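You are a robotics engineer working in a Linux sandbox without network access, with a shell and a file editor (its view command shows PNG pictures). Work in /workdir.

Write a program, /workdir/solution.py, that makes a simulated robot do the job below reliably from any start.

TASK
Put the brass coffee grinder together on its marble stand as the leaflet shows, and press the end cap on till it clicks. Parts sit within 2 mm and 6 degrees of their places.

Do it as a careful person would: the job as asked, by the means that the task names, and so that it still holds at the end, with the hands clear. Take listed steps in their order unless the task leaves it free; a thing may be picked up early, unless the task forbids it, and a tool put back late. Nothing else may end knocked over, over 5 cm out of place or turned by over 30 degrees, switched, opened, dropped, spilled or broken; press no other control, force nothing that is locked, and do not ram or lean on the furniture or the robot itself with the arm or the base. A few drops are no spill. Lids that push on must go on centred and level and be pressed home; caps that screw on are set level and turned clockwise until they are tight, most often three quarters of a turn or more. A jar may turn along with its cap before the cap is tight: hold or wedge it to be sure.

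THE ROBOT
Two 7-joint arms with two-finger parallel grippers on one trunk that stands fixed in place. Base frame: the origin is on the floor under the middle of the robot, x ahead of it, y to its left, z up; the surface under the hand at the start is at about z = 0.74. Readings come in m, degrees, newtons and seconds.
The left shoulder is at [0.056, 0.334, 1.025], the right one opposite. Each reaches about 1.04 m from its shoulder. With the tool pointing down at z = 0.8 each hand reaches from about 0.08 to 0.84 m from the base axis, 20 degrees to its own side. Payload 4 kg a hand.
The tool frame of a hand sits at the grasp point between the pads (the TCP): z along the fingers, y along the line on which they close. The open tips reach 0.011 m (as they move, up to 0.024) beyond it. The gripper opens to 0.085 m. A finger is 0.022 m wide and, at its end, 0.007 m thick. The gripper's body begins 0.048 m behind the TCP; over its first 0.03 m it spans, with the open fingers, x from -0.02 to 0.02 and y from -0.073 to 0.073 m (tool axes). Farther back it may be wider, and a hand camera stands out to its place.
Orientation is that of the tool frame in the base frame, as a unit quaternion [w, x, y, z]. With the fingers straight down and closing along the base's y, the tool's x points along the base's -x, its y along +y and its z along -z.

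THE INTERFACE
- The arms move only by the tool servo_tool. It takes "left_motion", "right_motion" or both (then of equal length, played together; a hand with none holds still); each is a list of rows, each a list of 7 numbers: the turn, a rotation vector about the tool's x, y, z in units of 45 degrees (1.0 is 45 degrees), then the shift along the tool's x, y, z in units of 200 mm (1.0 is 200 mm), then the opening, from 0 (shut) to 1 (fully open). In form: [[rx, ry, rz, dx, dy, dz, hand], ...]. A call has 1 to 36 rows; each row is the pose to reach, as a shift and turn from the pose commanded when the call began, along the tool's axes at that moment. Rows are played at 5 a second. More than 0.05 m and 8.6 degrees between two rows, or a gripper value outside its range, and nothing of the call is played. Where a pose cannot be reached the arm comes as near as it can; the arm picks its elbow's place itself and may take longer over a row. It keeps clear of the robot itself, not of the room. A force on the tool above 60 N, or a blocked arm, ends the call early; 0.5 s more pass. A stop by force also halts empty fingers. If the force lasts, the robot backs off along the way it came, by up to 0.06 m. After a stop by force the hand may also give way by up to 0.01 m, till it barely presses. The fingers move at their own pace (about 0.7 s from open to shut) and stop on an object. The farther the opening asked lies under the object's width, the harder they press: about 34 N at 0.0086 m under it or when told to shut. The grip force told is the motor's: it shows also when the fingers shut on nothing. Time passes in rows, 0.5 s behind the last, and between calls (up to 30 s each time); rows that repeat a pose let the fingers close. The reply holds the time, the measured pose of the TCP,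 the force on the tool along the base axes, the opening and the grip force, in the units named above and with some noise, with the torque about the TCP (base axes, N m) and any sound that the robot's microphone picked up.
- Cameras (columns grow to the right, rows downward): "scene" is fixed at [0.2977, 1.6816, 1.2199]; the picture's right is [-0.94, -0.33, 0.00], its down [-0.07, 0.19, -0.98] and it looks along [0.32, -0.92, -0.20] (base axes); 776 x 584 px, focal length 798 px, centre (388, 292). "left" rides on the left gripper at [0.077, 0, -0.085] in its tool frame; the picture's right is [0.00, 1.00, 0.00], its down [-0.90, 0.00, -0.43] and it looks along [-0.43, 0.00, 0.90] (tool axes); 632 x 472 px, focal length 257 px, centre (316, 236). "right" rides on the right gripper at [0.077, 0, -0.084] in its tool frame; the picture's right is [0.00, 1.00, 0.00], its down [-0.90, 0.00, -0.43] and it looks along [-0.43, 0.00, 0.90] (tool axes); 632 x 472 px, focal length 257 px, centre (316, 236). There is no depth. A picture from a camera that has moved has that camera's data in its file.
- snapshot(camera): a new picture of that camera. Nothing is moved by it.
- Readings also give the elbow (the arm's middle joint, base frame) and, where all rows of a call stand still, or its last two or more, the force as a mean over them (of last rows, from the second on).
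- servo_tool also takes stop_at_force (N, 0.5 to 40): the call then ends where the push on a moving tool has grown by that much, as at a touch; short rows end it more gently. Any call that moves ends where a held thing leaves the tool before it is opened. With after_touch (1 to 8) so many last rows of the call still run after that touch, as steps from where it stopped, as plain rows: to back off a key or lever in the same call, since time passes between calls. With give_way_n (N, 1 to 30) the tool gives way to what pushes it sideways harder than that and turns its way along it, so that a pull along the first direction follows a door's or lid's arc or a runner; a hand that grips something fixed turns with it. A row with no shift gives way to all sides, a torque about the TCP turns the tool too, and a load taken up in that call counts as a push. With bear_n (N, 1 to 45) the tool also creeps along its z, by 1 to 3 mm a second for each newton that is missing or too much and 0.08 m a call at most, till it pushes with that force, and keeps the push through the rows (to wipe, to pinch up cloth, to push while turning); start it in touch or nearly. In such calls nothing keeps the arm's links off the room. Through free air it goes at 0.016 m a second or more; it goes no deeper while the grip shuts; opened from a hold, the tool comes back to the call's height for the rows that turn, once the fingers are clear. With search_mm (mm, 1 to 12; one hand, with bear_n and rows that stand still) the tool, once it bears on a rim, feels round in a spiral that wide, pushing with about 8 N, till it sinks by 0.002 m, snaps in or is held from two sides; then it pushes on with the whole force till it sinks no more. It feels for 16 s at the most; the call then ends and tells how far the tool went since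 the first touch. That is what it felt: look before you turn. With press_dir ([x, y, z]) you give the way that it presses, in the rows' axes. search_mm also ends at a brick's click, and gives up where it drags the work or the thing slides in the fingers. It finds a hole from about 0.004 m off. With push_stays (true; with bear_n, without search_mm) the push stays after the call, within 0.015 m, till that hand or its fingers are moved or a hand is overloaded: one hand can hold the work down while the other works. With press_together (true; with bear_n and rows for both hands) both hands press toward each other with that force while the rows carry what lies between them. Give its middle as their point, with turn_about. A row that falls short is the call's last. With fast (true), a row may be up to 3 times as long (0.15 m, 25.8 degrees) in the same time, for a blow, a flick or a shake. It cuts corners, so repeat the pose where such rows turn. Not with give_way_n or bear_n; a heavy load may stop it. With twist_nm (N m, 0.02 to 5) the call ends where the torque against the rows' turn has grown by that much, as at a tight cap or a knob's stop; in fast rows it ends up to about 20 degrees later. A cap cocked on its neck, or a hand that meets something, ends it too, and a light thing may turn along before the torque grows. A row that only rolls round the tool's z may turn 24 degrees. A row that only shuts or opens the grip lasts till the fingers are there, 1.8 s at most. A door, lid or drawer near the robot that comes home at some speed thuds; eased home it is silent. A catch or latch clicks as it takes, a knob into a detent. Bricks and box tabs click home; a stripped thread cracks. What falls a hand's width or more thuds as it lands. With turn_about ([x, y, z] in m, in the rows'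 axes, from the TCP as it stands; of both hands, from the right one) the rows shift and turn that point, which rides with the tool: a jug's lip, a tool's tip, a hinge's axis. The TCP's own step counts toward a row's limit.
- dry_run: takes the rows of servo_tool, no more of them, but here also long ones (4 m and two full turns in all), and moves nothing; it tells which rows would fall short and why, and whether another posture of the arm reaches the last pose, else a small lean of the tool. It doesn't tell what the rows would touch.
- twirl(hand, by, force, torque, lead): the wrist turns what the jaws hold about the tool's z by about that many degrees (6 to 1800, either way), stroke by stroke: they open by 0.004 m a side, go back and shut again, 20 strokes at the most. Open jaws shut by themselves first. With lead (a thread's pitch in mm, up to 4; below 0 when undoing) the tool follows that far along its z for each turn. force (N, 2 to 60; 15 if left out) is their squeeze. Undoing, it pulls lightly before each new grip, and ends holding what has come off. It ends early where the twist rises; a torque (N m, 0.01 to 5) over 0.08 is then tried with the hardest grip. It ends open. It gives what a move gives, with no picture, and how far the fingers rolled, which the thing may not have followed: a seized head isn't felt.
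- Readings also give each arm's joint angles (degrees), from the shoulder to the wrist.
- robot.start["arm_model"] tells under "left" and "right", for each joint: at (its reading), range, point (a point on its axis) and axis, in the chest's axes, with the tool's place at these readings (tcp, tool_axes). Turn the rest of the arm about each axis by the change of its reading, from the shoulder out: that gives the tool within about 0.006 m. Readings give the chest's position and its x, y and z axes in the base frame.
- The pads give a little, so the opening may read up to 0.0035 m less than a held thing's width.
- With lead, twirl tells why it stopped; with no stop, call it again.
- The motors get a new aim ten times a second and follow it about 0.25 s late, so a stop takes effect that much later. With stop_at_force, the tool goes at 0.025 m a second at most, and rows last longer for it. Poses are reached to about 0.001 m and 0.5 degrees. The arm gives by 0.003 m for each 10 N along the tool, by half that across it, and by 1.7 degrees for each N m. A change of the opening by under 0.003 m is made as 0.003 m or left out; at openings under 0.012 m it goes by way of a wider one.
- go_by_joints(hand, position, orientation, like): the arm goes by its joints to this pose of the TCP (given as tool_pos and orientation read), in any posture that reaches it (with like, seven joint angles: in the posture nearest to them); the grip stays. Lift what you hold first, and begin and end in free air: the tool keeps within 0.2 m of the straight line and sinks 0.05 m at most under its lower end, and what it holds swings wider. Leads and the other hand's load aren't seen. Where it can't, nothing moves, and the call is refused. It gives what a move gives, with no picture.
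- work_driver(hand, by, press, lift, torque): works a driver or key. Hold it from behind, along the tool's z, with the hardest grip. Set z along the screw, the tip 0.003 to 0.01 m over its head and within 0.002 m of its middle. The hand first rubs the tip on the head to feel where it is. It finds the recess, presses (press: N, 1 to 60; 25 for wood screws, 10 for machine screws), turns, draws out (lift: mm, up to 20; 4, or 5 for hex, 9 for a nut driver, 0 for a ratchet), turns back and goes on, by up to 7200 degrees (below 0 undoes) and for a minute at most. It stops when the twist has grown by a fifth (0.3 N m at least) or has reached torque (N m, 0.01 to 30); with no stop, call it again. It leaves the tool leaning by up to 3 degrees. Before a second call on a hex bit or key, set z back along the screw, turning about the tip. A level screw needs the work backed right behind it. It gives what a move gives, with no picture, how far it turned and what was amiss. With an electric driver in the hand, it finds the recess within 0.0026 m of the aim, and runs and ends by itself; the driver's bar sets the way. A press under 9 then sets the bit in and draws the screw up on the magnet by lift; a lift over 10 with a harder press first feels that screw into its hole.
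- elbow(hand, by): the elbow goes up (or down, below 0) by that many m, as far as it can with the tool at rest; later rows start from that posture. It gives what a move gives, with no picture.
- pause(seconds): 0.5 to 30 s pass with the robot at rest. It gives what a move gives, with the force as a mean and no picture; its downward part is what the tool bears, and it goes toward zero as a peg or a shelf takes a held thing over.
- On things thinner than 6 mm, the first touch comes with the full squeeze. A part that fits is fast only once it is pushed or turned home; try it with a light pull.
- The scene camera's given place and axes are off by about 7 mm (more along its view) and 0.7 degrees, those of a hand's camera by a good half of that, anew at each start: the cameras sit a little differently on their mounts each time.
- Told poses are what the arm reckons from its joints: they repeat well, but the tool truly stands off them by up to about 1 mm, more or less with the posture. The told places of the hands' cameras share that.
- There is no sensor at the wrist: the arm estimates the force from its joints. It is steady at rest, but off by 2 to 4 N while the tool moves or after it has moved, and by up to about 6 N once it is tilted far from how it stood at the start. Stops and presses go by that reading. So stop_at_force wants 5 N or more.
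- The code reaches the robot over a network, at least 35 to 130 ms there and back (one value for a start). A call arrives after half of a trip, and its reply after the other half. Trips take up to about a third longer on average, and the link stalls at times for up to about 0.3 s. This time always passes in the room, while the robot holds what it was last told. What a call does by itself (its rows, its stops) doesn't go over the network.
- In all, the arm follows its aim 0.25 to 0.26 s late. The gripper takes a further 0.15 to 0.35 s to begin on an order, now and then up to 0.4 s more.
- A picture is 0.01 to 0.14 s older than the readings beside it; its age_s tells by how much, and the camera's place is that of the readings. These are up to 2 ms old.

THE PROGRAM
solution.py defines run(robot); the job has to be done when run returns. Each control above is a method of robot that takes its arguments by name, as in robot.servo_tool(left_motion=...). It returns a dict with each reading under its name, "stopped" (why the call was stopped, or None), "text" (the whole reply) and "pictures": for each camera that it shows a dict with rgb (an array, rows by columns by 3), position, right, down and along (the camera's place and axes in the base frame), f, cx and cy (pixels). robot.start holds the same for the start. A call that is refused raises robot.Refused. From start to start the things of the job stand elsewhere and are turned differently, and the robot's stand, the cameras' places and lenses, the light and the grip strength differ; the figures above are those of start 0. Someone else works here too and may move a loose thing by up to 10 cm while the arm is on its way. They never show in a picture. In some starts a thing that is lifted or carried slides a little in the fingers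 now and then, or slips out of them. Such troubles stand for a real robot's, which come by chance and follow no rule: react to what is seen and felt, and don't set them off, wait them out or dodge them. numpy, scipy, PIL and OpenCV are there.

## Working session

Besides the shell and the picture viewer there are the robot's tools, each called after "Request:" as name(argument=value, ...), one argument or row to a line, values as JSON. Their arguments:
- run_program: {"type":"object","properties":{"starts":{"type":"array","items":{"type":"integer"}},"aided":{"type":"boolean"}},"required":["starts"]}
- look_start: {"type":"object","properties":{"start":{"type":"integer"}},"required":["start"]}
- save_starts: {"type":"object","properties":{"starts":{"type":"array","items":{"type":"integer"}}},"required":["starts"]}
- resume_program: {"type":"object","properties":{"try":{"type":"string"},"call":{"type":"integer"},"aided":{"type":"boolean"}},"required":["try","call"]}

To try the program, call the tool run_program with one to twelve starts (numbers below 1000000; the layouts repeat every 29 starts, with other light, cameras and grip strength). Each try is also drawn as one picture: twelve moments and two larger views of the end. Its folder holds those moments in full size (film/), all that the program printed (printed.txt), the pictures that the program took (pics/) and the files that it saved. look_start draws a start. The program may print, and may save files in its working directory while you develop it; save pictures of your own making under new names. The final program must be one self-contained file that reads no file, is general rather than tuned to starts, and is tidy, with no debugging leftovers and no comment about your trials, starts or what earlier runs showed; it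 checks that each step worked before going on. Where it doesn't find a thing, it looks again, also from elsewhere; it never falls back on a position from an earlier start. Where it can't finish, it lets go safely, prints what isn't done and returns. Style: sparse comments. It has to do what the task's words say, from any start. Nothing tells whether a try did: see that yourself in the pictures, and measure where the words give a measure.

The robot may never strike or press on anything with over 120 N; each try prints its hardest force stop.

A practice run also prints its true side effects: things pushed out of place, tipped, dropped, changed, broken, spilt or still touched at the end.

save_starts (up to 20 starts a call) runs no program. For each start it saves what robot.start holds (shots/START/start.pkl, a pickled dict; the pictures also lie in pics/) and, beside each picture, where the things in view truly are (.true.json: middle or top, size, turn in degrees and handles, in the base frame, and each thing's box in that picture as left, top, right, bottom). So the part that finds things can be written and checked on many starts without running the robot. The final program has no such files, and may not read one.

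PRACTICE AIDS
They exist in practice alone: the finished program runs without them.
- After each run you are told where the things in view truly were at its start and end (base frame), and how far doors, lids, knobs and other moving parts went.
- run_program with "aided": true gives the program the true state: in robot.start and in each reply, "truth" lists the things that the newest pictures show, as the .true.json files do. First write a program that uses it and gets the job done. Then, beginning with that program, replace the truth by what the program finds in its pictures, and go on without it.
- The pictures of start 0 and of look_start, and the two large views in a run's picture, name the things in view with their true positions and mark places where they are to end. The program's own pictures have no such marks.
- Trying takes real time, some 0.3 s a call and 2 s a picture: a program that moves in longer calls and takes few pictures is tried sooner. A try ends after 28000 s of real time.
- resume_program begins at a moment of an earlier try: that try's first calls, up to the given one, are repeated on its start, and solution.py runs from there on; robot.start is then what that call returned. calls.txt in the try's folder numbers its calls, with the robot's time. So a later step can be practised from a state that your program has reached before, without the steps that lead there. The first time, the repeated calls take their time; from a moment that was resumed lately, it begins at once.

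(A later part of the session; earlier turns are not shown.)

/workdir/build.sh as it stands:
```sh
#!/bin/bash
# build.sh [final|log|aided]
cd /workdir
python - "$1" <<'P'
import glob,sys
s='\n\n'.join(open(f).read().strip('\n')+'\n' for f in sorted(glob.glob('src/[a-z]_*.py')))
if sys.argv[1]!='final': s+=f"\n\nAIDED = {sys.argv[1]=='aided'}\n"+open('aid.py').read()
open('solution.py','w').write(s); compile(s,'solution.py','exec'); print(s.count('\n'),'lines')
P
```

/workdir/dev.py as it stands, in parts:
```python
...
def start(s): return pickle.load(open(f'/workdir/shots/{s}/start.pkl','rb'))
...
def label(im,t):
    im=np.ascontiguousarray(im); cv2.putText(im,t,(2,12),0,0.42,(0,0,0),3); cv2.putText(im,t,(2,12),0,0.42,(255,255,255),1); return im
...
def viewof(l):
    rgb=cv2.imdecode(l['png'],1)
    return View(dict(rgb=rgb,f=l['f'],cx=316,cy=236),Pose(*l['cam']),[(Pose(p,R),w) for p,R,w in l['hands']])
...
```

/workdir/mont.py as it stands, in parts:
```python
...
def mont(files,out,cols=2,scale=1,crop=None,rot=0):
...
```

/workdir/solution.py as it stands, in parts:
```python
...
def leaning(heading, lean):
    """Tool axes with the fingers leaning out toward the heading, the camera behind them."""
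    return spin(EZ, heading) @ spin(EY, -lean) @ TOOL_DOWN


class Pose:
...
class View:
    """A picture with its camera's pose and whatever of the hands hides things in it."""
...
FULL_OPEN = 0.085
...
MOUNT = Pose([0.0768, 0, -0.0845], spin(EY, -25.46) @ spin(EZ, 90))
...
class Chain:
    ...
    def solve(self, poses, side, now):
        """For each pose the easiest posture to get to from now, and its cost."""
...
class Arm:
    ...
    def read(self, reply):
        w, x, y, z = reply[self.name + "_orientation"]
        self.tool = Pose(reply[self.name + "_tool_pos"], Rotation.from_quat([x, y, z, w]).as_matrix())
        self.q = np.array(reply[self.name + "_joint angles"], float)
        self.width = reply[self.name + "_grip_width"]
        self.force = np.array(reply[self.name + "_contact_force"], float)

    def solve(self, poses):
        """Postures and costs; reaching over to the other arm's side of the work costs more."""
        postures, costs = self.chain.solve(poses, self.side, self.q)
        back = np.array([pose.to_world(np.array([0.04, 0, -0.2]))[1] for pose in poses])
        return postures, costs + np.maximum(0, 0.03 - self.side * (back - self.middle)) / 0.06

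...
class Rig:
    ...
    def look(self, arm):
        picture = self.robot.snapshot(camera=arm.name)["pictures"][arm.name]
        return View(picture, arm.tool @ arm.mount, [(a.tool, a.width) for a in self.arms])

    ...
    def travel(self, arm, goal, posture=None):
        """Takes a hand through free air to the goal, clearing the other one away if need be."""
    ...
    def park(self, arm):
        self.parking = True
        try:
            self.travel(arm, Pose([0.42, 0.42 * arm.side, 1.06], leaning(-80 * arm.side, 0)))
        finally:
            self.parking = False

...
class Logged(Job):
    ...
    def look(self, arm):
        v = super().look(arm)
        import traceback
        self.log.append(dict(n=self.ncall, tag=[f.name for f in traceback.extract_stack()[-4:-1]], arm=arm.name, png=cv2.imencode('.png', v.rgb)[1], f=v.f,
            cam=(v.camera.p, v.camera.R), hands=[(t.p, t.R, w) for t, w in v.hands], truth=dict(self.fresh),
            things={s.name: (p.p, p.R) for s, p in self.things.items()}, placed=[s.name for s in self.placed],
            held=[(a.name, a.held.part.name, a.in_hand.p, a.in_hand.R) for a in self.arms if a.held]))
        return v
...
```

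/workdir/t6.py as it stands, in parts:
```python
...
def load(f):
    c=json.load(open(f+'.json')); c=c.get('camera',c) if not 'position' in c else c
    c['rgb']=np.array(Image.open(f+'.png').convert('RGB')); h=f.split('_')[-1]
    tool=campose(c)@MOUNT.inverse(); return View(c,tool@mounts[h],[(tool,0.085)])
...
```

```bash
cd /workdir && ls runs runs/012_start20 shots/0 shots/0/pics && cat mont.py t10.py tab.py mock.py && cat shots/1/pics/000_right.true.json | head -c 2500
```

```text
runs:
002_start1
004_start1
005_start1
006_start1
007_start1
008_start1
009_start20
010_start20
011_start20
012_start20

runs/012_start20:
calls.txt
film
film.png
log.pkl
pics
printed.txt
solution.py

shots/0:
pics
start.pkl

shots/0/pics:
000_left.json
000_left.png
000_left.true.json
000_right.json
000_right.png
000_right.true.json
000_scene.json
000_scene.png
000_scene.true.json
import sys
from PIL import Image
def mont(files,out,cols=2,scale=1,crop=None,rot=0):
    ims=[Image.open(f).convert('RGB') if isinstance(f,str) else Image.fromarray(f) for f in files]
    if crop: ims=[i.crop(crop) for i in ims]
    ims=[i.rotate(rot).resize((int(i.width*scale),int(i.height*scale)),Image.BICUBIC) for i in ims]
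    w=max(i.width for i in ims);h=max(i.height for i in ims)
    M=Image.new('RGB',(w*cols,h*((len(ims)+cols-1)//cols)))
    for k,i in enumerate(ims): M.paste(i,(k%cols*w,k//cols*h))
    M.save(out)
from dev import *
log=logof(int(sys.argv[1])); ns=list(map(int,sys.argv[2].split(',')))
ims=[]
for l in log:
    if l['n'] in ns:
        v=viewof(l); it=itemsof(l)
        names=[h[1] for h in l['held']]+l['placed'][-int(sys.argv[3]) if len(sys.argv)>3 else -1:]
        if len(names)>1 and 'marble stand' in names and 'cup' in l['placed']: names.remove('marble stand')
        others=[(s,p) for s,p in it.items() if s is not BOARD]
        items=[]
        for n in names:
            sh=SHAPES[n]; p=it[sh]; o=[x for x in others if x[0] is not sh]
            g=grid((4,4,3),0.7); p=p+g[(slide([v],sh,p,g,o)*(1-2000*(g**2).sum(1))).argmax()]
            p2=fit([v],sh,p,freedom(2,1,5*(sh in (SPINDLE,CRANK))),o); items.append((sh,p2)); print(l['n'],n,(p2.p-it[sh].p)*1000,p2.tilt,support([v],sh,p2,o))
        ims.append(label(overlay(v,items,size=520,others=others),f"{l['n']} {l['arm']}"))
mont(ims,'/tmp/a.png',3)
import json,glob,pickle
def truth(s):
    T={}
    for c in ['scene','left','right']:
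        for t in json.load(open(f'shots/{s}/pics/000_{c}.true.json'))['things']:
            T.setdefault(t['name'],t)
    return T
if __name__=='__main__':
  names=set()
  for s in range(40):
    T=truth(s); names|=set(T)
    b=T.get('grinder board',{}).get('centre')
    print(s,'board',b,'stand',T['marble stand']['centre'],'|', '; '.join(f"{n} t{t['tilt']} {t['centre']}" for n,t in T.items() if t['tilt']>1), '| missing', [n for n in ['black bearing','burr ring','burr spindle','copper bearing','domed lid','end cap','grinder barrel','grinder crank','grinder cup','red collar'] if n not in T])
  print(names)
  import numpy as np
  for n in sorted(names):
    a=np.array([truth(s)[n]['centre'] for s in range(29) if n in truth(s)])
    print(n,a.min(0),a.max(0))
"""kinematics-only stand-in for the robot, to test the planning"""
from dev import *
from tab import truth
import traceback
class Mock:
    class Refused(Exception): pass
    def __init__(s,st):
        s.start=st; s.C={h:Chain(st,h) for h in ('left','right')}; s.q={h:np.array(st[h+'_joint angles']) for h in s.C}
        s.w={h:0.085 for h in s.C}; s.t=0; s.n=0; s.job=None; s.near=1; s.out=[]
    def tool(s,h): return Pose(*[v[0] for v in s.C[h].forward(s.q[h][None])[:2]])
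    def reply(s,**k):
        r=dict(stopped=None,text='',clock=s.t,**k); s.n+=1
        for h in s.C:
            T=s.tool(h); x,y,z,w=Rotation.from_matrix(T.R).as_quat()
            r.update({h+'_tool_pos':T.p,h+'_orientation':[w,x,y,z],h+'_joint angles':s.q[h],h+'_grip_width':s.w[h],h+'_contact_force':[0,0,0]})
        a,b=s.job.arms; d=np.linalg.norm(a.links(s.q['left']).reshape(-1,1,3)-b.links(s.q['right']).reshape(-1,3),axis=2).min(); s.near=min(s.near,d)
        return r
    def servo_tool(s,**k):
        h='left' if 'left_motion' in k else 'right'; rows=np.array(k[h+'_motion']); assert len(rows)<=36
        T=s.tool(h); s.t+=0.2*len(rows)+0.5; extra={}
        for r in rows:
            g=T@Pose(r[3:6]*0.2,turn(np.radians(r[:3]*45))); q,ok=s.C[h].refine(g.p[None],g.R[None],s.q[h][None],60)
            if not ok[0] or (q[0]<s.C[h].limits[:,0]).any() or (q[0]>s.C[h].limits[:,1]).any(): extra={h+' hand out of reach':1}; break
            s.q[h]=q[0]
        s.w[h]=max(rows[-1,6]*0.085,s.job.want if rows[-1,6]==0 else 0)
        return s.reply(**extra)
    def go_by_joints(s,hand,position,orientation,like):
        s.t+=1.5+np.abs(np.array(like)-s.q[hand]).max()/20; s.q[hand]=np.array(like); return s.reply()
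    def dry_run(s,**k): return dict(text='')
    def pause(s,seconds): s.t+=seconds; return s.reply()
def tpose(t,sh,rng):
    c=np.array(t['centre']); R=spin(EZ,t['yaw'] if sh in (CRANK,SPINDLE) else 0); mid=np.array([0.032*(sh is CRANK),0,sh.height/2])
    if t['tilt']>60: R=spin(EZ,rng.uniform(0,360) if sh is not CRANK else t['yaw'])@spin(EX,90)
    elif t['tilt']>1: R=(spin(EY,-t['tilt']) if c[0]<0.6 else spin(EX,t['tilt']))@R
    else: c[2]=t['foot_top_z'][0]+sh.height/2
    return Pose(c-R@mid,R)
class MJob(Job):
    want=0; verbose=False
    def note(s,*a):
        if a[0]=='plan': s.robot.out.append(f"{a[1][:4]}:{a[2][0]}{'' if a[3] else '*'}{a[4]:.0f}{'^' if a[5][6]>60 else ''}")
        if s.verbose: print(f'[{s.robot.t:.0f}]',*a)
    def survey(s):
        for a in s.arms: s.park(a)
        s.things.update(s.real)
    def locate(s,sh):
        return s.things.setdefault(sh,s.real[sh])
    def confirm(s,sh,arm): return s.things[sh]
    def measure_hold(s,arm): pass
    def compare(s,arm,step,watchers):
        if len(watchers)<2: s.robot.out.append('NOWATCH')
        return s.seat(step).p
    def take(s,step,*a): s.want=step.width-MM; super().take(step,*a)
    def press(s,arm,step,seated):
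        s.move(arm,seated@arm.in_hand.inverse()); s.let_go(arm,seated); s.placed.append(step.part)
    def park(s,arm): s.robot.out.append('P'+arm.name[0]); super().park(arm)
    def drag_stand(s,a,b): s.robot.out.append('drag%.0f'%((b-a.p)[0]*1000)); super().drag_stand(a,b)
def trial(n,seed=0,shuffle=0,verbose=False,tweak=None):
    rng=np.random.default_rng(seed*100+n); T=truth(n); R=Mock(start(n)); J=MJob(R); R.job=J; J.verbose=verbose
    J.real={sh:tpose(T[k],sh,rng) for k,sh in NAMES.items()}
    sp=J.real[SPINDLE].p; J.real[BOARD]=Pose([sp[0]+0.015,sp[1]+0.16,TABLE]); J.real[HOLDER]=Pose([sp[0],sp[1],0.752])
    for sh in rng.choice([s for s in ORDER if s not in (SPINDLE,STAND)],shuffle,replace=False):
        J.things=J.real
        for _ in range(50):
            p=J.real[sh]+toward(rng.uniform(0,360))*rng.uniform(0.04,0.1)
            if p.tilt>1: break
            h=p.to_world(sh.hull); fl=J.floor(h)
            if fl.min()==fl.max() and np.linalg.norm(J.obstacles(sh,BOARD)[::3,None,:2]-h[::9,:2],axis=2).min()>0.02:
                p.p[2]=fl[0]; J.real[sh]=p; break
        J.things={}
    if tweak: tweak(J,rng)
    t=time.time(); ok=True
    try: J.work()
    except Trouble as e: ok=False; R.out.append('FAIL '+str(e))
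    print(n,'OK  ' if ok else 'FAIL',f'{R.t:.0f}s {R.n}c cpu {time.time()-t:.0f} near {R.near:.2f}',' '.join(R.out),flush=True)
if __name__=='__main__':
    for n in map(int,sys.argv[3:]): trial(n,int(sys.argv[1]),int(sys.argv[2]))
{"time_s": 0.0, "things": [{"name": "marble stand", "centre": [0.539, -0.189, 0.767], "size": [0.124, 0.124, 0.03], "yaw": 13.0, "tilt": 0, "foot_top_z": [0.752, 0.782], "box": [490, 269, 568, 329]}, {"name": "grinder cup", "centre": [0.563, 0.083, 0.777], "size": [0.046, 0.046, 0.05], "yaw": -125.0, "tilt": 0, "foot_top_z": [0.752, 0.802]}, {"name": "black bearing", "centre": [0.738, -0.378, 0.76], "size": [0.046, 0.046, 0.016], "yaw": 66.0, "tilt": 0, "foot_top_z": [0.752, 0.768], "box": [402, 359, 423, 376]}, {"name": "burr spindle", "centre": [0.67, -0.185, 0.827], "size": [0.026, 0.026, 0.148], "yaw": -90.0, "tilt": 0, "foot_top_z": [0.753, 0.901], "box": [502, 344, 521, 361]}, {"name": "burr ring", "centre": [0.743, 0.198, 0.764], "size": [0.046, 0.046, 0.024], "yaw": 55.0, "tilt": 0, "foot_top_z": [0.752, 0.776]}, {"name": "grinder barrel", "centre": [0.487, -0.062, 0.771], "size": [0.046, 0.046, 0.062], "yaw": -167.0, "tilt": 0, "foot_top_z": [0.74, 0.802], "box": [580, 260, 632, 300]}, {"name": "copper bearing", "centre": [0.75, 0.064, 0.76], "size": [0.046, 0.046, 0.016], "yaw": -154.0, "tilt": 0, "foot_top_z": [0.752, 0.768], "box": [591, 362, 616, 379]}, {"name": "domed lid", "centre": [0.523, -0.313, 0.762], "size": [0.046, 0.046, 0.021], "yaw": -47.0, "tilt": 0, "foot_top_z": [0.752, 0.773], "box": [450, 280, 476, 301]}, {"name": "red collar", "centre": [0.453, 0.225, 0.744], "size": [0.019, 0.019, 0.008], "yaw": -108.0, "tilt": 0, "foot_top_z": [0.74, 0.748]}, {"name": "grinder crank", "centre": [0.601, 0.359, 0.766], "size": [0.082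, 0.018, 0.029], "yaw": -160.0, "tilt": 0, "foot_top_z": [0.752, 0.781]}, {"name": "end cap", "centre": [0.727, -0.218, 0.761], "size": [0.016, 0.016, 0.018], "yaw": 36.0, "tilt": 0, "foot_top_z": [0.752, 0.77]}, {"name": "grinder board", "centre": [0.685, -0.025, 0.753], "size": [0.83, 0.33, 0.027], "yaw": -90.0, "tilt": 0, "foot_top_z": [0.74, 0.767], "box": [379, 285, 632, 394]}]}
```

View /workdir/start0/pics/000_right.png

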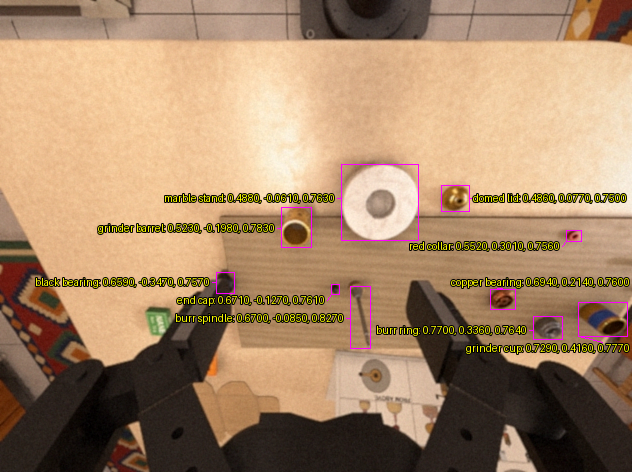

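```bash
cd /workdir && cat > src/i_find.py <<'E'
class Finder(Planner):
    def calibrate(self):
        for arm in self.arms:
            arm.mount, _ = calibrate([View(self.robot.start["pictures"][arm.name], MOUNT)])

    def note(self, *a):
        pass

    def overview(self, arm, ys):
        views = []
        for y in ys:
            arm.opening = FULL_OPEN
            self.travel(arm, Pose([0.61, y, 1.0], leaning(-80 * arm.side, 0)))
            views.append(self.look(arm))
        return views
E
cat > /tmp/sv.py <<'E'
def run(robot):
    job = Logged(robot)
    try:
        job.calibrate()
        l, r = job.arms
        job.overview(l, (0.14, 0.32, 0.5)[::-1]); job.park(l)
        job.overview(r, (-0.55, -0.37, -0.19, -0.01))
    except BaseException: print(_tb.format_exc())
    _pickle.dump(job.log, open('log.pkl', 'wb'))
    job.note('done')
E
python - <<'E'
exec(open('/workdir/dev.py').read())
st=start(1)
for n,ys in (('left',(0.5,0.32,0.14)),('right',(-0.55,-0.37,-0.19,-0.01))):
    a=Arm(st,n)
    print(a.solve([Pose([0.61,y,1.0],leaning(-80*a.side,0)) for y in ys]))
for s in range(0,12): print(start(s)['left_tool_pos'],start(s)['right_tool_pos'])
E
./build.sh aided && cat /tmp/sv.py >> solution.py
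```

```text
(array([[ -28.51,   41.23,  -25.  ,   58.21,   16.28,   83.59,  -92.68],
       [ -11.67,   37.35,  -25.  ,   65.35,   15.07,   80.31, -111.26],
       [   8.08,   42.2 ,  -25.  ,   56.38,   16.57,   84.45, -128.79]]), array([1.59, 1.71, 1.83]))
(array([[ -32.16,   43.88,  -25.  ,   53.13,   17.09,   85.98,  -87.66],
       [ -16.8 ,   37.55,  -25.  ,   64.98,   15.14,   80.47, -106.05],
       [   2.5 ,   39.99,  -25.  ,   60.52,   15.9 ,   82.53, -124.29],
       [  23.  ,   51.92,  -25.  ,   36.74,   19.49,   93.86, -137.68]]), array([0.28, 0.23, 0.36, 0.61]))
[0.2941, 0.5839, 1.1009] [0.4299, -0.164, 1.0902]
[0.5206, 0.1566, 1.0329] [0.2838, -0.5957, 1.0841]
[0.4814, 0.3146, 1.1019] [0.533, -0.1036, 1.005]
[0.4494, 0.3053, 1.0459] [0.5081, -0.1916, 1.0021]
[0.4931, 0.2293, 1.0117] [0.437, -0.1437, 1.0986]
[0.4707, 0.2716, 1.0385] [0.5097, -0.1887, 1.0077]
[0.4785, 0.2581, 1.0531] [0.426, -0.1711, 1.1025]
[0.4701, 0.2739, 1.0565] [0.4509, -0.0902, 1.0866]
[0.5113, 0.1837, 1.0443] [0.4573, -0.2938, 1.0576]
[0.5292, 0.1215, 1.007] [0.4936, -0.2271, 1.0319]
[0.4678, 0.2758, 1.0673] [0.4529, -0.079, 1.062]
[0.4547, 0.2967, 1.074] [0.4517, -0.0871, 1.0916]
1412 lines
```

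```bash
cd /workdir && sed -i 's/Pose(\[0.61, y, 1.0\]/Pose([0.6, y, 0.99]/' src/i_find.py && sed -i 's/(-0.55, -0.37, -0.19, -0.01)/(-0.54, -0.37, -0.2, -0.03)/' /tmp/sv.py && ./build.sh aided && cat /tmp/sv.py >> solution.py
```

```text
1412 lines
```

Request:
run_program(
  starts=[58,60,61,62,64,65,66,70,74,75,79,84],
  aided=true,
)

```text
start 58: the program ran to its end; ended at 38 s after 15 calls; force stops 0; side effects: none; picture: runs/013_start58/film.png
truly, at the start (base frame, m): marble stand middle [0.488, -0.061, 0.763], turned -44.0 degrees; grinder cup middle [0.729, 0.416, 0.777], turned 59.0 degrees; black bearing middle [0.659, -0.347, 0.757], turned -109.0 degrees; burr spindle middle [0.67, -0.085, 0.827], turned -90.0 degrees; burr ring middle [0.77, 0.336, 0.764], turned 131.0 degrees; grinder barrel middle [0.523, -0.198, 0.783], turned -37.0 degrees; copper bearing middle [0.694, 0.214, 0.76], turned 0.0 degrees; domed lid middle [0.486, 0.077, 0.75], turned 107.0 degrees; red collar middle [0.552, 0.301, 0.756], turned 14.0 degrees; grinder crank middle [0.642, 0.476, 0.766], turned -157.0 degrees; end cap middle [0.671, -0.127, 0.761], turned -160.0 degrees; grinder board middle [0.685, 0.075, 0.753], turned -90.0 degrees; turkish delight box middle [0.764, -0.41, 0.751], turned 6.0 degrees
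truly, at the end (base frame, m): marble stand middle [0.488, -0.061, 0.763], turned -44.0 degrees; grinder cup middle [0.729, 0.416, 0.777], turned 59.0 degrees; black bearing middle [0.659, -0.347, 0.757], turned -109.0 degrees; burr spindle middle [0.67, -0.085, 0.827], turned -90.0 degrees; burr ring middle [0.77, 0.336, 0.764], turned 131.0 degrees; grinder barrel middle [0.523, -0.198, 0.783], turned -37.0 degrees; copper bearing middle [0.694, 0.214, 0.76], turned 0.0 degrees; domed lid middle [0.486, 0.077, 0.75], turned 107.0 degrees; red collar middle [0.552, 0.301, 0.756], turned 14.0 degrees; grinder crank middle [0.642, 0.476, 0.766], turned -157.0 degrees; end cap middle [0.671, -0.127, 0.761], turned -160.0 degrees; grinder board middle [0.685, 0.075, 0.753], turned -90.0 degrees; grinder leaflet middle [0.984, 0.08, 0.873], turned -97.0 degrees
truly, parts that move: brown mailer left inner wall turns from 90 (shut) to 0 (open) degrees: 0 at the start, 0 to 0 on the way, 0 at the end; brown mailer left wall top turns from 90 (shut) to 0 (open) degrees: 0 at the start, 0 to 0 on the way, 0 at the end
[15 38s] done

start 60: the program ran to its end; ended at 37 s after 16 calls; force stops 0; side effects: none; picture: runs/013_start60/film.png
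truly, at the start (base frame, m): marble stand middle [0.623, 0.133, 0.767], turned -8.0 degrees; grinder cup middle [0.599, 0.453, 0.777], turned 78.0 degrees; black bearing middle [0.736, -0.259, 0.76], turned -34.0 degrees; burr spindle middle [0.67, -0.085, 0.827], turned -90.0 degrees; burr ring middle [0.767, 0.222, 0.764], turned 16.0 degrees; grinder barrel middle [0.468, -0.02, 0.763], turned 81.0 degrees; copper bearing middle [0.717, 0.301, 0.76], turned -46.0 degrees; domed lid middle [0.591, -0.067, 0.762], turned 66.0 degrees; red collar middle [0.623, 0.363, 0.756], turned 51.0 degrees; grinder crank middle [0.567, 0.301, 0.766], turned 46.0 degrees; end cap middle [0.643, -0.143, 0.761], turned -73.0 degrees; grinder board middle [0.685, 0.075, 0.753], turned -90.0 degrees
truly, at the end (base frame, m): marble stand middle [0.623, 0.133, 0.767], turned -8.0 degrees; grinder cup middle [0.599, 0.453, 0.777], turned 78.0 degrees; black bearing middle [0.736, -0.259, 0.76], turned -34.0 degrees; burr spindle middle [0.67, -0.085, 0.827], turned -90.0 degrees; burr ring middle [0.767, 0.222, 0.764], turned 16.0 degrees; grinder barrel middle [0.468, -0.02, 0.763], turned 81.0 degrees; copper bearing middle [0.717, 0.301, 0.76], turned -46.0 degrees; domed lid middle [0.591, -0.067, 0.762], turned 66.0 degrees; red collar middle [0.623, 0.363, 0.756], turned 51.0 degrees; grinder crank middle [0.567, 0.301, 0.766], turned 46.0 degrees; end cap middle [0.643, -0.143, 0.761], turned -73.0 degrees; grinder board middle [0.685, 0.075, 0.753], turned -90.0 degrees; grinder leaflet middle [1.003, 0.091, 0.873], turned -87.0 degrees
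truly, parts that move: brown mailer left inner wall turns from 90 (shut) to 0 (open) degrees: 0 at the start, 0 to 0 on the way, 0 at the end; brown mailer left wall top turns from 90 (shut) to 0 (open) degrees: 0 at the start, 0 to 0 on the way, 0 at the end
[16 37s] done

start 61: the program ran to its end; ended at 38 s after 15 calls; force stops 0; side effects: none; picture: runs/013_start61/film.png
truly, at the start (base frame, m): marble stand middle [0.499, 0.038, 0.764], turned 79.0 degrees; grinder cup middle [0.502, 0.205, 0.771], turned 80.0 degrees; black bearing middle [0.731, -0.225, 0.76], turned -123.0 degrees; burr spindle middle [0.67, -0.135, 0.827], turned -90.0 degrees; burr ring middle [0.649, 0.212, 0.764], turned -116.0 degrees; grinder barrel middle [0.529, -0.148, 0.783], turned 153.0 degrees; copper bearing middle [0.753, 0.236, 0.76], turned -1.0 degrees; domed lid middle [0.537, -0.336, 0.762], turned -99.0 degrees; red collar middle [0.583, 0.43, 0.756], turned 96.0 degrees; grinder crank middle [0.497, 0.34, 0.762], turned 13.0 degrees; end cap middle [0.665, -0.265, 0.761], turned -131.0 degrees; grinder board middle [0.685, 0.025, 0.753], turned -90.0 degrees
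truly, at the end (base frame, m): marble stand middle [0.499, 0.038, 0.764], turned 79.0 degrees; grinder cup middle [0.502, 0.205, 0.771], turned 80.0 degrees; black bearing middle [0.731, -0.225, 0.76], turned -123.0 degrees; burr spindle middle [0.67, -0.135, 0.827], turned -90.0 degrees; burr ring middle [0.649, 0.212, 0.764], turned -116.0 degrees; grinder barrel middle [0.529, -0.148, 0.783], turned 153.0 degrees; copper bearing middle [0.753, 0.236, 0.76], turned -1.0 degrees; domed lid middle [0.537, -0.336, 0.762], turned -99.0 degrees; red collar middle [0.583, 0.43, 0.756], turned 96.0 degrees; grinder crank middle [0.497, 0.34, 0.762], turned 13.0 degrees; end cap middle [0.665, -0.265, 0.761], turned -131.0 degrees; grinder board middle [0.685, 0.025, 0.753], turned -90.0 degrees; grinder leaflet middle [0.985, 0.004, 0.873], turned -89.0 degrees
truly, parts that move: brown mailer left inner wall turns from 90 (shut) to 0 (open) degrees: 0 at the start, 0 to 0 on the way, 0 at the end; brown mailer left wall top turns from 90 (shut) to 0 (open) degrees: 0 at the start, 0 to 0 on the way, 0 at the end
[15 38s] done

start 62: the program ran to its end; ended at 38 s after 15 calls; force stops 0; side effects: none; picture: runs/013_start62/film.png
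truly, at the start (base frame, m): marble stand middle [0.602, -0.004, 0.767], turned -95.0 degrees; grinder cup middle [0.525, 0.289, 0.777], turned 25.0 degrees; black bearing middle [0.761, -0.306, 0.76], turned -172.0 degrees; burr spindle middle [0.67, -0.185, 0.827], turned -90.0 degrees; burr ring middle [0.76, 0.059, 0.764], turned 16.0 degrees; grinder barrel middle [0.459, -0.39, 0.762], turned 85.0 degrees; copper bearing middle [0.74, 0.233, 0.76], turned -29.0 degrees; domed lid middle [0.596, -0.395, 0.762], turned 119.0 degrees; red collar middle [0.703, 0.374, 0.756], turned -167.0 degrees; grinder crank middle [0.497, 0.165, 0.762], turned 141.0 degrees; end cap middle [0.72, -0.368, 0.761], turned 159.0 degrees; grinder board middle [0.685, -0.025, 0.753], turned -90.0 degrees
truly, at the end (base frame, m): marble stand middle [0.602, -0.004, 0.767], turned -95.0 degrees; grinder cup middle [0.525, 0.289, 0.777], turned 25.0 degrees; black bearing middle [0.761, -0.306, 0.76], turned -172.0 degrees; burr spindle middle [0.67, -0.185, 0.827], turned -90.0 degrees; burr ring middle [0.76, 0.059, 0.764], turned 16.0 degrees; grinder barrel middle [0.459, -0.39, 0.762], turned 85.0 degrees; copper bearing middle [0.74, 0.233, 0.76], turned -29.0 degrees; domed lid middle [0.596, -0.395, 0.762], turned 119.0 degrees; red collar middle [0.703, 0.374, 0.756], turned -167.0 degrees; grinder crank middle [0.497, 0.165, 0.762], turned 141.0 degrees; end cap middle [0.72, -0.368, 0.761], turned 159.0 degrees; grinder board middle [0.685, -0.025, 0.753], turned -90.0 degrees; grinder leaflet middle [0.956, -0.054, 0.873], turned -90.0 degrees
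truly, parts that move: brown mailer left inner wall turns from 90 (shut) to 0 (open) degrees: 0 at the start, 0 to 0 on the way, 0 at the end
[15 38s] done

start 64: the program ran to its end; ended at 39 s after 15 calls; force stops 0; side effects: none; picture: runs/013_start64/film.png
truly, at the start (base frame, m): marble stand middle [0.509, 0.046, 0.765], turned -55.0 degrees; grinder cup middle [0.487, 0.26, 0.765], turned 42.0 degrees; black bearing middle [0.742, -0.339, 0.76], turned 62.0 degrees; burr spindle middle [0.67, -0.135, 0.827], turned -90.0 degrees; burr ring middle [0.751, 0.26, 0.764], turned 97.0 degrees; grinder barrel middle [0.493, -0.342, 0.776], turned 84.0 degrees; copper bearing middle [0.747, 0.141, 0.76], turned 101.0 degrees; domed lid middle [0.483, -0.253, 0.75], turned 57.0 degrees; red collar middle [0.627, 0.119, 0.756], turned 37.0 degrees; grinder crank middle [0.563, 0.411, 0.766], turned 38.0 degrees; end cap middle [0.706, -0.183, 0.761], turned 90.0 degrees; grinder board middle [0.685, 0.025, 0.753], turned -90.0 degrees; turkish delight box middle [0.764, -0.46, 0.751], turned 6.0 degrees
truly, at the end (base frame, m): marble stand middle [0.509, 0.046, 0.765], turned -55.0 degrees; grinder cup middle [0.487, 0.26, 0.765], turned 42.0 degrees; black bearing middle [0.742, -0.339, 0.76], turned 62.0 degrees; burr spindle middle [0.67, -0.135, 0.827], turned -90.0 degrees; burr ring middle [0.751, 0.26, 0.764], turned 97.0 degrees; grinder barrel middle [0.493, -0.342, 0.776], turned 84.0 degrees; copper bearing middle [0.747, 0.141, 0.76], turned 101.0 degrees; domed lid middle [0.483, -0.253, 0.75], turned 57.0 degrees; red collar middle [0.627, 0.119, 0.756], turned 37.0 degrees; grinder crank middle [0.563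, 0.411, 0.766], turned 38.0 degrees; end cap middle [0.706, -0.183, 0.761], turned 90.0 degrees; grinder board middle [0.685, 0.025, 0.753], turned -90.0 degrees; grinder leaflet middle [0.99, 0.051, 0.873], turned -83.0 degrees
truly, parts that move: brown mailer left inner wall turns from 90 (shut) to 0 (open) degrees: 0 at the start, 0 to 0 on the way, 0 at the end; brown mailer left wall top turns from 90 (shut) to 0 (open) degrees: 0 at the start, 0 to 0 on the way, 0 at the end
[15 39s] done

start 65: the program ran to its end; ended at 39 s after 15 calls; force stops 0; side effects: none; picture: runs/013_start65/film.png
truly, at the start (base frame, m): marble stand middle [0.535, 0.079, 0.767], turned 55.0 degrees; grinder cup middle [0.622, 0.34, 0.777], turned -72.0 degrees; black bearing middle [0.74, -0.178, 0.76], turned -55.0 degrees; burr spindle middle [0.67, -0.085, 0.827], turned -90.0 degrees; burr ring middle [0.767, 0.328, 0.764], turned -64.0 degrees; grinder barrel middle [0.477, -0.096, 0.762], turned 90.0 degrees; copper bearing middle [0.697, 0.253, 0.76], turned -34.0 degrees; domed lid middle [0.495, -0.279, 0.75], turned 39.0 degrees; red collar middle [0.512, 0.218, 0.749], turned -68.0 degrees; grinder crank middle [0.491, 0.4, 0.749], turned -96.0 degrees; end cap middle [0.713, -0.301, 0.761], turned -158.0 degrees
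truly, at the end (base frame, m): marble stand middle [0.535, 0.079, 0.767], turned 55.0 degrees; grinder cup middle [0.622, 0.34, 0.777], turned -72.0 degrees; black bearing middle [0.74, -0.178, 0.76], turned -55.0 degrees; burr spindle middle [0.67, -0.085, 0.827], turned -90.0 degrees; burr ring middle [0.767, 0.328, 0.764], turned -64.0 degrees; grinder barrel middle [0.477, -0.096, 0.762], turned 90.0 degrees; copper bearing middle [0.697, 0.253, 0.76], turned -34.0 degrees; domed lid middle [0.495, -0.279, 0.75], turned 39.0 degrees; red collar middle [0.512, 0.218, 0.749], turned -68.0 degrees; grinder crank middle [0.491, 0.4, 0.749], turned -96.0 degrees; end cap middle [0.713, -0.301, 0.761], turned -158.0 degrees; grinder board middle [0.685, 0.075, 0.753], turned -90.0 degrees; grinder leaflet middle [0.995, 0.041, 0.873], turned -92.0 degrees
truly, parts that move: brown mailer left inner wall turns from 90 (shut) to 0 (open) degrees: 0 at the start, 0 to 0 on the way, 0 at the end; brown mailer left wall top turns from 90 (shut) to 0 (open) degrees: 0 at the start, 0 to 0 on the way, 0 at the end
[15 39s] done

start 66: the program ran to its end; ended at 38 s after 15 calls; force stops 0; side effects: none; picture: runs/013_start66/film.png
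truly, at the start (base frame, m): marble stand middle [0.582, -0.111, 0.767], turned -28.0 degrees; grinder cup middle [0.496, 0.038, 0.77], turned 59.0 degrees; black bearing middle [0.649, -0.353, 0.76], turned -80.0 degrees; burr spindle middle [0.67, -0.235, 0.827], turned -90.0 degrees; burr ring middle [0.642, 0.173, 0.764], turned -108.0 degrees; grinder barrel middle [0.46, -0.285, 0.762], turned -91.0 degrees; copper bearing middle [0.728, 0.136, 0.76], turned 27.0 degrees; domed lid middle [0.583, -0.489, 0.762], turned 162.0 degrees; red collar middle [0.511, 0.297, 0.749], turned 66.0 degrees; grinder crank middle [0.479, 0.173, 0.754], turned 50.0 degrees; end cap middle [0.726, -0.473, 0.761], turned -29.0 degrees; grinder board middle [0.685, -0.075, 0.753], turned -90.0 degrees
truly, at the end (base frame, m): marble stand middle [0.582, -0.111, 0.767], turned -28.0 degrees; grinder cup middle [0.496, 0.038, 0.77], turned 59.0 degrees; black bearing middle [0.649, -0.353, 0.76], turned -80.0 degrees; burr spindle middle [0.67, -0.235, 0.827], turned -90.0 degrees; burr ring middle [0.642, 0.173, 0.764], turned -108.0 degrees; grinder barrel middle [0.46, -0.285, 0.762], turned -91.0 degrees; copper bearing middle [0.728, 0.136, 0.76], turned 27.0 degrees; domed lid middle [0.583, -0.489, 0.762], turned 162.0 degrees; red collar middle [0.511, 0.297, 0.749], turned 66.0 degrees; grinder crank middle [0.479, 0.173, 0.754], turned 50.0 degrees; grinder board middle [0.685, -0.075, 0.753], turned -90.0 degrees; grinder leaflet middle [0.991, -0.067, 0.873], turned -92.0 degrees
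truly, parts that move: brown mailer left inner wall turns from 90 (shut) to 0 (open) degrees: 0 at the start, 0 to 0 on the way, 0 at the end
[15 38s] done

start 70: the program ran to its end; ended at 39 s after 15 calls; force stops 0; side effects: none; picture: runs/013_start70/film.png
truly, at the start (base frame, m): marble stand middle [0.549, 0.03, 0.767], turned -142.0 degrees; grinder cup middle [0.526, 0.221, 0.777], turned 70.0 degrees; black bearing middle [0.751, -0.121, 0.76], turned 7.0 degrees; burr spindle middle [0.67, -0.135, 0.827], turned -90.0 degrees; burr ring middle [0.754, 0.244, 0.764], turned -141.0 degrees; grinder barrel middle [0.471, -0.277, 0.762], turned -91.0 degrees; copper bearing middle [0.748, 0.109, 0.76], turned -17.0 degrees; domed lid middle [0.612, -0.29, 0.762], turned 149.0 degrees; red collar middle [0.522, 0.346, 0.756], turned -16.0 degrees; grinder crank middle [0.677, 0.375, 0.766], turned 171.0 degrees; end cap middle [0.662, -0.178, 0.761], turned -88.0 degrees; grinder board middle [0.685, 0.025, 0.753], turned -90.0 degrees
truly, at the end (base frame, m): marble stand middle [0.549, 0.03, 0.767], turned -142.0 degrees; grinder cup middle [0.526, 0.221, 0.777], turned 70.0 degrees; black bearing middle [0.751, -0.121, 0.76], turned 7.0 degrees; burr spindle middle [0.67, -0.135, 0.827], turned -90.0 degrees; burr ring middle [0.754, 0.244, 0.764], turned -141.0 degrees; grinder barrel middle [0.471, -0.277, 0.762], turned -91.0 degrees; copper bearing middle [0.748, 0.109, 0.76], turned -17.0 degrees; domed lid middle [0.612, -0.29, 0.762], turned 149.0 degrees; red collar middle [0.522, 0.346, 0.756], turned -16.0 degrees; grinder crank middle [0.677, 0.375, 0.766], turned 171.0 degrees; end cap middle [0.662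, -0.178, 0.761], turned -88.0 degrees; grinder board middle [0.685, 0.025, 0.753], turned -90.0 degrees; grinder leaflet middle [1.004, 0.026, 0.873], turned -99.0 degrees
truly, parts that move: brown mailer left inner wall turns from 90 (shut) to 0 (open) degrees: 0 at the start, 0 to 0 on the way, 0 at the end; brown mailer left wall top turns from 90 (shut) to 0 (open) degrees: 0 at the start, 0 to 0 on the way, 0 at the end
[15 39s] done

start 74: the program ran to its end; ended at 37 s after 15 calls; force stops 0; side effects: none; picture: runs/013_start74/film.png
truly, at the start (base frame, m): marble stand middle [0.623, 0.041, 0.767], turned 22.0 degrees; grinder cup middle [0.574, 0.318, 0.777], turned 14.0 degrees; black bearing middle [0.746, -0.263, 0.76], turned -67.0 degrees; burr spindle middle [0.67, -0.085, 0.827], turned -90.0 degrees; burr ring middle [0.764, 0.197, 0.764], turned -36.0 degrees; grinder barrel middle [0.483, -0.109, 0.771], turned 12.0 degrees; copper bearing middle [0.677, 0.313, 0.76], turned 97.0 degrees; domed lid middle [0.511, -0.184, 0.759], turned 105.0 degrees; red collar middle [0.559, 0.173, 0.756], turned -4.0 degrees; grinder crank middle [0.665, 0.405, 0.766], turned 18.0 degrees; end cap middle [0.675, -0.172, 0.761], turned -108.0 degrees; grinder board middle [0.685, 0.075, 0.753], turned -90.0 degrees; turkish delight box middle [0.764, -0.41, 0.751], turned 6.0 degrees
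truly, at the end (base frame, m): marble stand middle [0.623, 0.041, 0.767], turned 22.0 degrees; grinder cup middle [0.574, 0.318, 0.777], turned 14.0 degrees; black bearing middle [0.746, -0.263, 0.76], turned -67.0 degrees; burr spindle middle [0.67, -0.085, 0.827], turned -90.0 degrees; burr ring middle [0.764, 0.197, 0.764], turned -36.0 degrees; grinder barrel middle [0.483, -0.109, 0.771], turned 12.0 degrees; copper bearing middle [0.677, 0.313, 0.76], turned 97.0 degrees; domed lid middle [0.511, -0.184, 0.759], turned 105.0 degrees; red collar middle [0.559, 0.173, 0.756], turned -4.0 degrees; grinder crank middle [0.665, 0.405, 0.766], turned 18.0 degrees; end cap middle [0.675, -0.172, 0.761], turned -108.0 degrees; grinder board middle [0.685, 0.075, 0.753], turned -90.0 degrees; grinder leaflet middle [0.995, 0.035, 0.873], turned -99.0 degrees
truly, parts that move: brown mailer left inner wall turns from 90 (shut) to 0 (open) degrees: 0 at the start, 0 to 0 on the way, 0 at the end; brown mailer left wall top turns from 90 (shut) to 0 (open) degrees: 0 at the start, 0 to 0 on the way, 0 at the end
[15 37s] done

start 75: the program ran to its end; ended at 39 s after 15 calls; force stops 0; side effects: none; picture: runs/013_start75/film.png
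truly, at the start (base frame, m): marble stand middle [0.54, -0.025, 0.763], turned -26.0 degrees; grinder cup middle [0.713, 0.335, 0.777], turned -64.0 degrees; black bearing middle [0.794, -0.173, 0.76], turned -156.0 degrees; burr spindle middle [0.72, -0.135, 0.827], turned -90.0 degrees; burr ring middle [0.688, 0.258, 0.764], turned -179.0 degrees; grinder barrel middle [0.544, -0.202, 0.776], turned 87.0 degrees; copper bearing middle [0.789, 0.234, 0.76], turned -34.0 degrees; domed lid middle [0.637, -0.388, 0.762], turned -166.0 degrees; red collar middle [0.519, 0.094, 0.744], turned -49.0 degrees; grinder crank middle [0.545, 0.208, 0.762], turned 147.0 degrees; end cap middle [0.698, -0.273, 0.761], turned 115.0 degrees; grinder board middle [0.735, 0.025, 0.753], turned -90.0 degrees
truly, at the end (base frame, m): marble stand middle [0.54, -0.025, 0.763], turned -26.0 degrees; grinder cup middle [0.713, 0.335, 0.777], turned -64.0 degrees; black bearing middle [0.794, -0.173, 0.76], turned -156.0 degrees; burr spindle middle [0.72, -0.135, 0.827], turned -90.0 degrees; burr ring middle [0.688, 0.258, 0.764], turned -179.0 degrees; grinder barrel middle [0.544, -0.202, 0.776], turned 87.0 degrees; copper bearing middle [0.789, 0.234, 0.76], turned -34.0 degrees; domed lid middle [0.637, -0.388, 0.762], turned -166.0 degrees; red collar middle [0.519, 0.094, 0.744], turned -49.0 degrees; grinder crank middle [0.545, 0.208, 0.762], turned 147.0 degrees; end cap middle [0.698, -0.273, 0.761], turned 115.0 degrees; grinder board middle [0.735, 0.025, 0.753], turned -90.0 degrees
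[15 38s] done

start 79: the program ran to its end; ended at 38 s after 15 calls; force stops 0; side effects: none; picture: runs/013_start79/film.png
truly, at the start (base frame, m): marble stand middle [0.631, 0.031, 0.767], turned 101.0 degrees; grinder cup middle [0.583, 0.455, 0.777], turned 107.0 degrees; black bearing middle [0.759, -0.149, 0.76], turned -46.0 degrees; burr spindle middle [0.67, -0.085, 0.827], turned -90.0 degrees; burr ring middle [0.735, 0.348, 0.764], turned 123.0 degrees; grinder barrel middle [0.47, 0.07, 0.763], turned 96.0 degrees; copper bearing middle [0.734, 0.245, 0.76], turned 134.0 degrees; domed lid middle [0.512, -0.29, 0.76], turned -114.0 degrees; red collar middle [0.555, 0.234, 0.756], turned 75.0 degrees; grinder crank middle [0.552, 0.369, 0.766], turned 3.0 degrees; end cap middle [0.733, -0.321, 0.761], turned 21.0 degrees; grinder board middle [0.685, 0.075, 0.753], turned -90.0 degrees; turkish delight box middle [0.764, -0.41, 0.751], turned 6.0 degrees
truly, at the end (base frame, m): marble stand middle [0.631, 0.031, 0.767], turned 101.0 degrees; grinder cup middle [0.583, 0.455, 0.777], turned 107.0 degrees; black bearing middle [0.759, -0.149, 0.76], turned -46.0 degrees; burr spindle middle [0.67, -0.085, 0.827], turned -90.0 degrees; burr ring middle [0.735, 0.348, 0.764], turned 123.0 degrees; grinder barrel middle [0.47, 0.07, 0.763], turned 96.0 degrees; copper bearing middle [0.734, 0.245, 0.76], turned 134.0 degrees; domed lid middle [0.512, -0.29, 0.76], turned -114.0 degrees; red collar middle [0.555, 0.234, 0.756], turned 75.0 degrees; grinder crank middle [0.552, 0.369, 0.766], turned 3.0 degrees; end cap middle [0.733, -0.321, 0.761], turned 21.0 degrees; grinder board middle [0.685, 0.075, 0.753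], turned -90.0 degrees; grinder leaflet middle [0.984, 0.035, 0.873], turned -91.0 degrees
truly, parts that move: brown mailer left inner wall turns from 90 (shut) to 0 (open) degrees: 0 at the start, 0 to 0 on the way, 0 at the end; brown mailer left wall top turns from 90 (shut) to 0 (open) degrees: 0 at the start, 0 to 0 on the way, 0 at the end
[15 38s] done

start 84: the program ran to its end; ended at 38 s after 15 calls; force stops 0; side effects: none; picture: runs/013_start84/film.png
truly, at the start (base frame, m): marble stand middle [0.606, 0.057, 0.767], turned -76.0 degrees; grinder cup middle [0.464, 0.214, 0.762], turned -88.0 degrees; black bearing middle [0.769, -0.295, 0.76], turned 46.0 degrees; burr spindle middle [0.67, -0.135, 0.827], turned -90.0 degrees; burr ring middle [0.636, 0.297, 0.764], turned -177.0 degrees; grinder barrel middle [0.486, -0.147, 0.771], turned 101.0 degrees; copper bearing middle [0.741, 0.261, 0.76], turned -163.0 degrees; domed lid middle [0.494, -0.286, 0.75], turned -103.0 degrees; red collar middle [0.593, 0.205, 0.756], turned -17.0 degrees; grinder crank middle [0.557, 0.288, 0.766], turned -160.0 degrees; end cap middle [0.664, -0.227, 0.761], turned 15.0 degrees; grinder board middle [0.685, 0.025, 0.753], turned -90.0 degrees
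truly, at the end (base frame, m): marble stand middle [0.606, 0.057, 0.767], turned -76.0 degrees; grinder cup middle [0.464, 0.214, 0.762], turned -88.0 degrees; black bearing middle [0.769, -0.295, 0.76], turned 46.0 degrees; burr spindle middle [0.67, -0.135, 0.827], turned -90.0 degrees; burr ring middle [0.636, 0.297, 0.764], turned -177.0 degrees; grinder barrel middle [0.486, -0.147, 0.771], turned 101.0 degrees; copper bearing middle [0.741, 0.261, 0.76], turned -163.0 degrees; domed lid middle [0.494, -0.286, 0.75], turned -103.0 degrees; red collar middle [0.593, 0.205, 0.756], turned -17.0 degrees; grinder crank middle [0.557, 0.288, 0.766], turned -160.0 degrees; end cap middle [0.664, -0.227, 0.761], turned 15.0 degrees; grinder board middle [0.685, 0.025, 0.753], turned -90.0 degrees; grinder leaflet middle [0.996, 0.084, 0.873], turned -87.0 degrees
truly, parts that move: brown mailer left inner wall turns from 90 (shut) to 0 (open) degrees: 0 at the start, 0 to 0 on the way, 0 at the end; brown mailer left wall top turns from 90 (shut) to 0 (open) degrees: 0 at the start, 0 to 0 on the way, 0 at the end
[15 38s] done
```

```bash
cd /workdir && cat >> dev.py <<'E'
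def logat(path): return pickle.load(open(f'/workdir/runs/{path}/log.pkl','rb'))
E
python - <<'E'
exec(open('/workdir/dev.py').read())
log=logat('013_start65')
mont([viewof(l).rgb for l in log][:6],'/tmp/a.png',3)
ims=[]
for d in sorted(glob.glob('runs/013_*')):
    log=logat(d.split('/')[1]); ims.append(label(viewof(log[5]).rgb[:420].copy(),d))
mont(ims,'/tmp/b.png',3)
E
```

```text
(no output)
```

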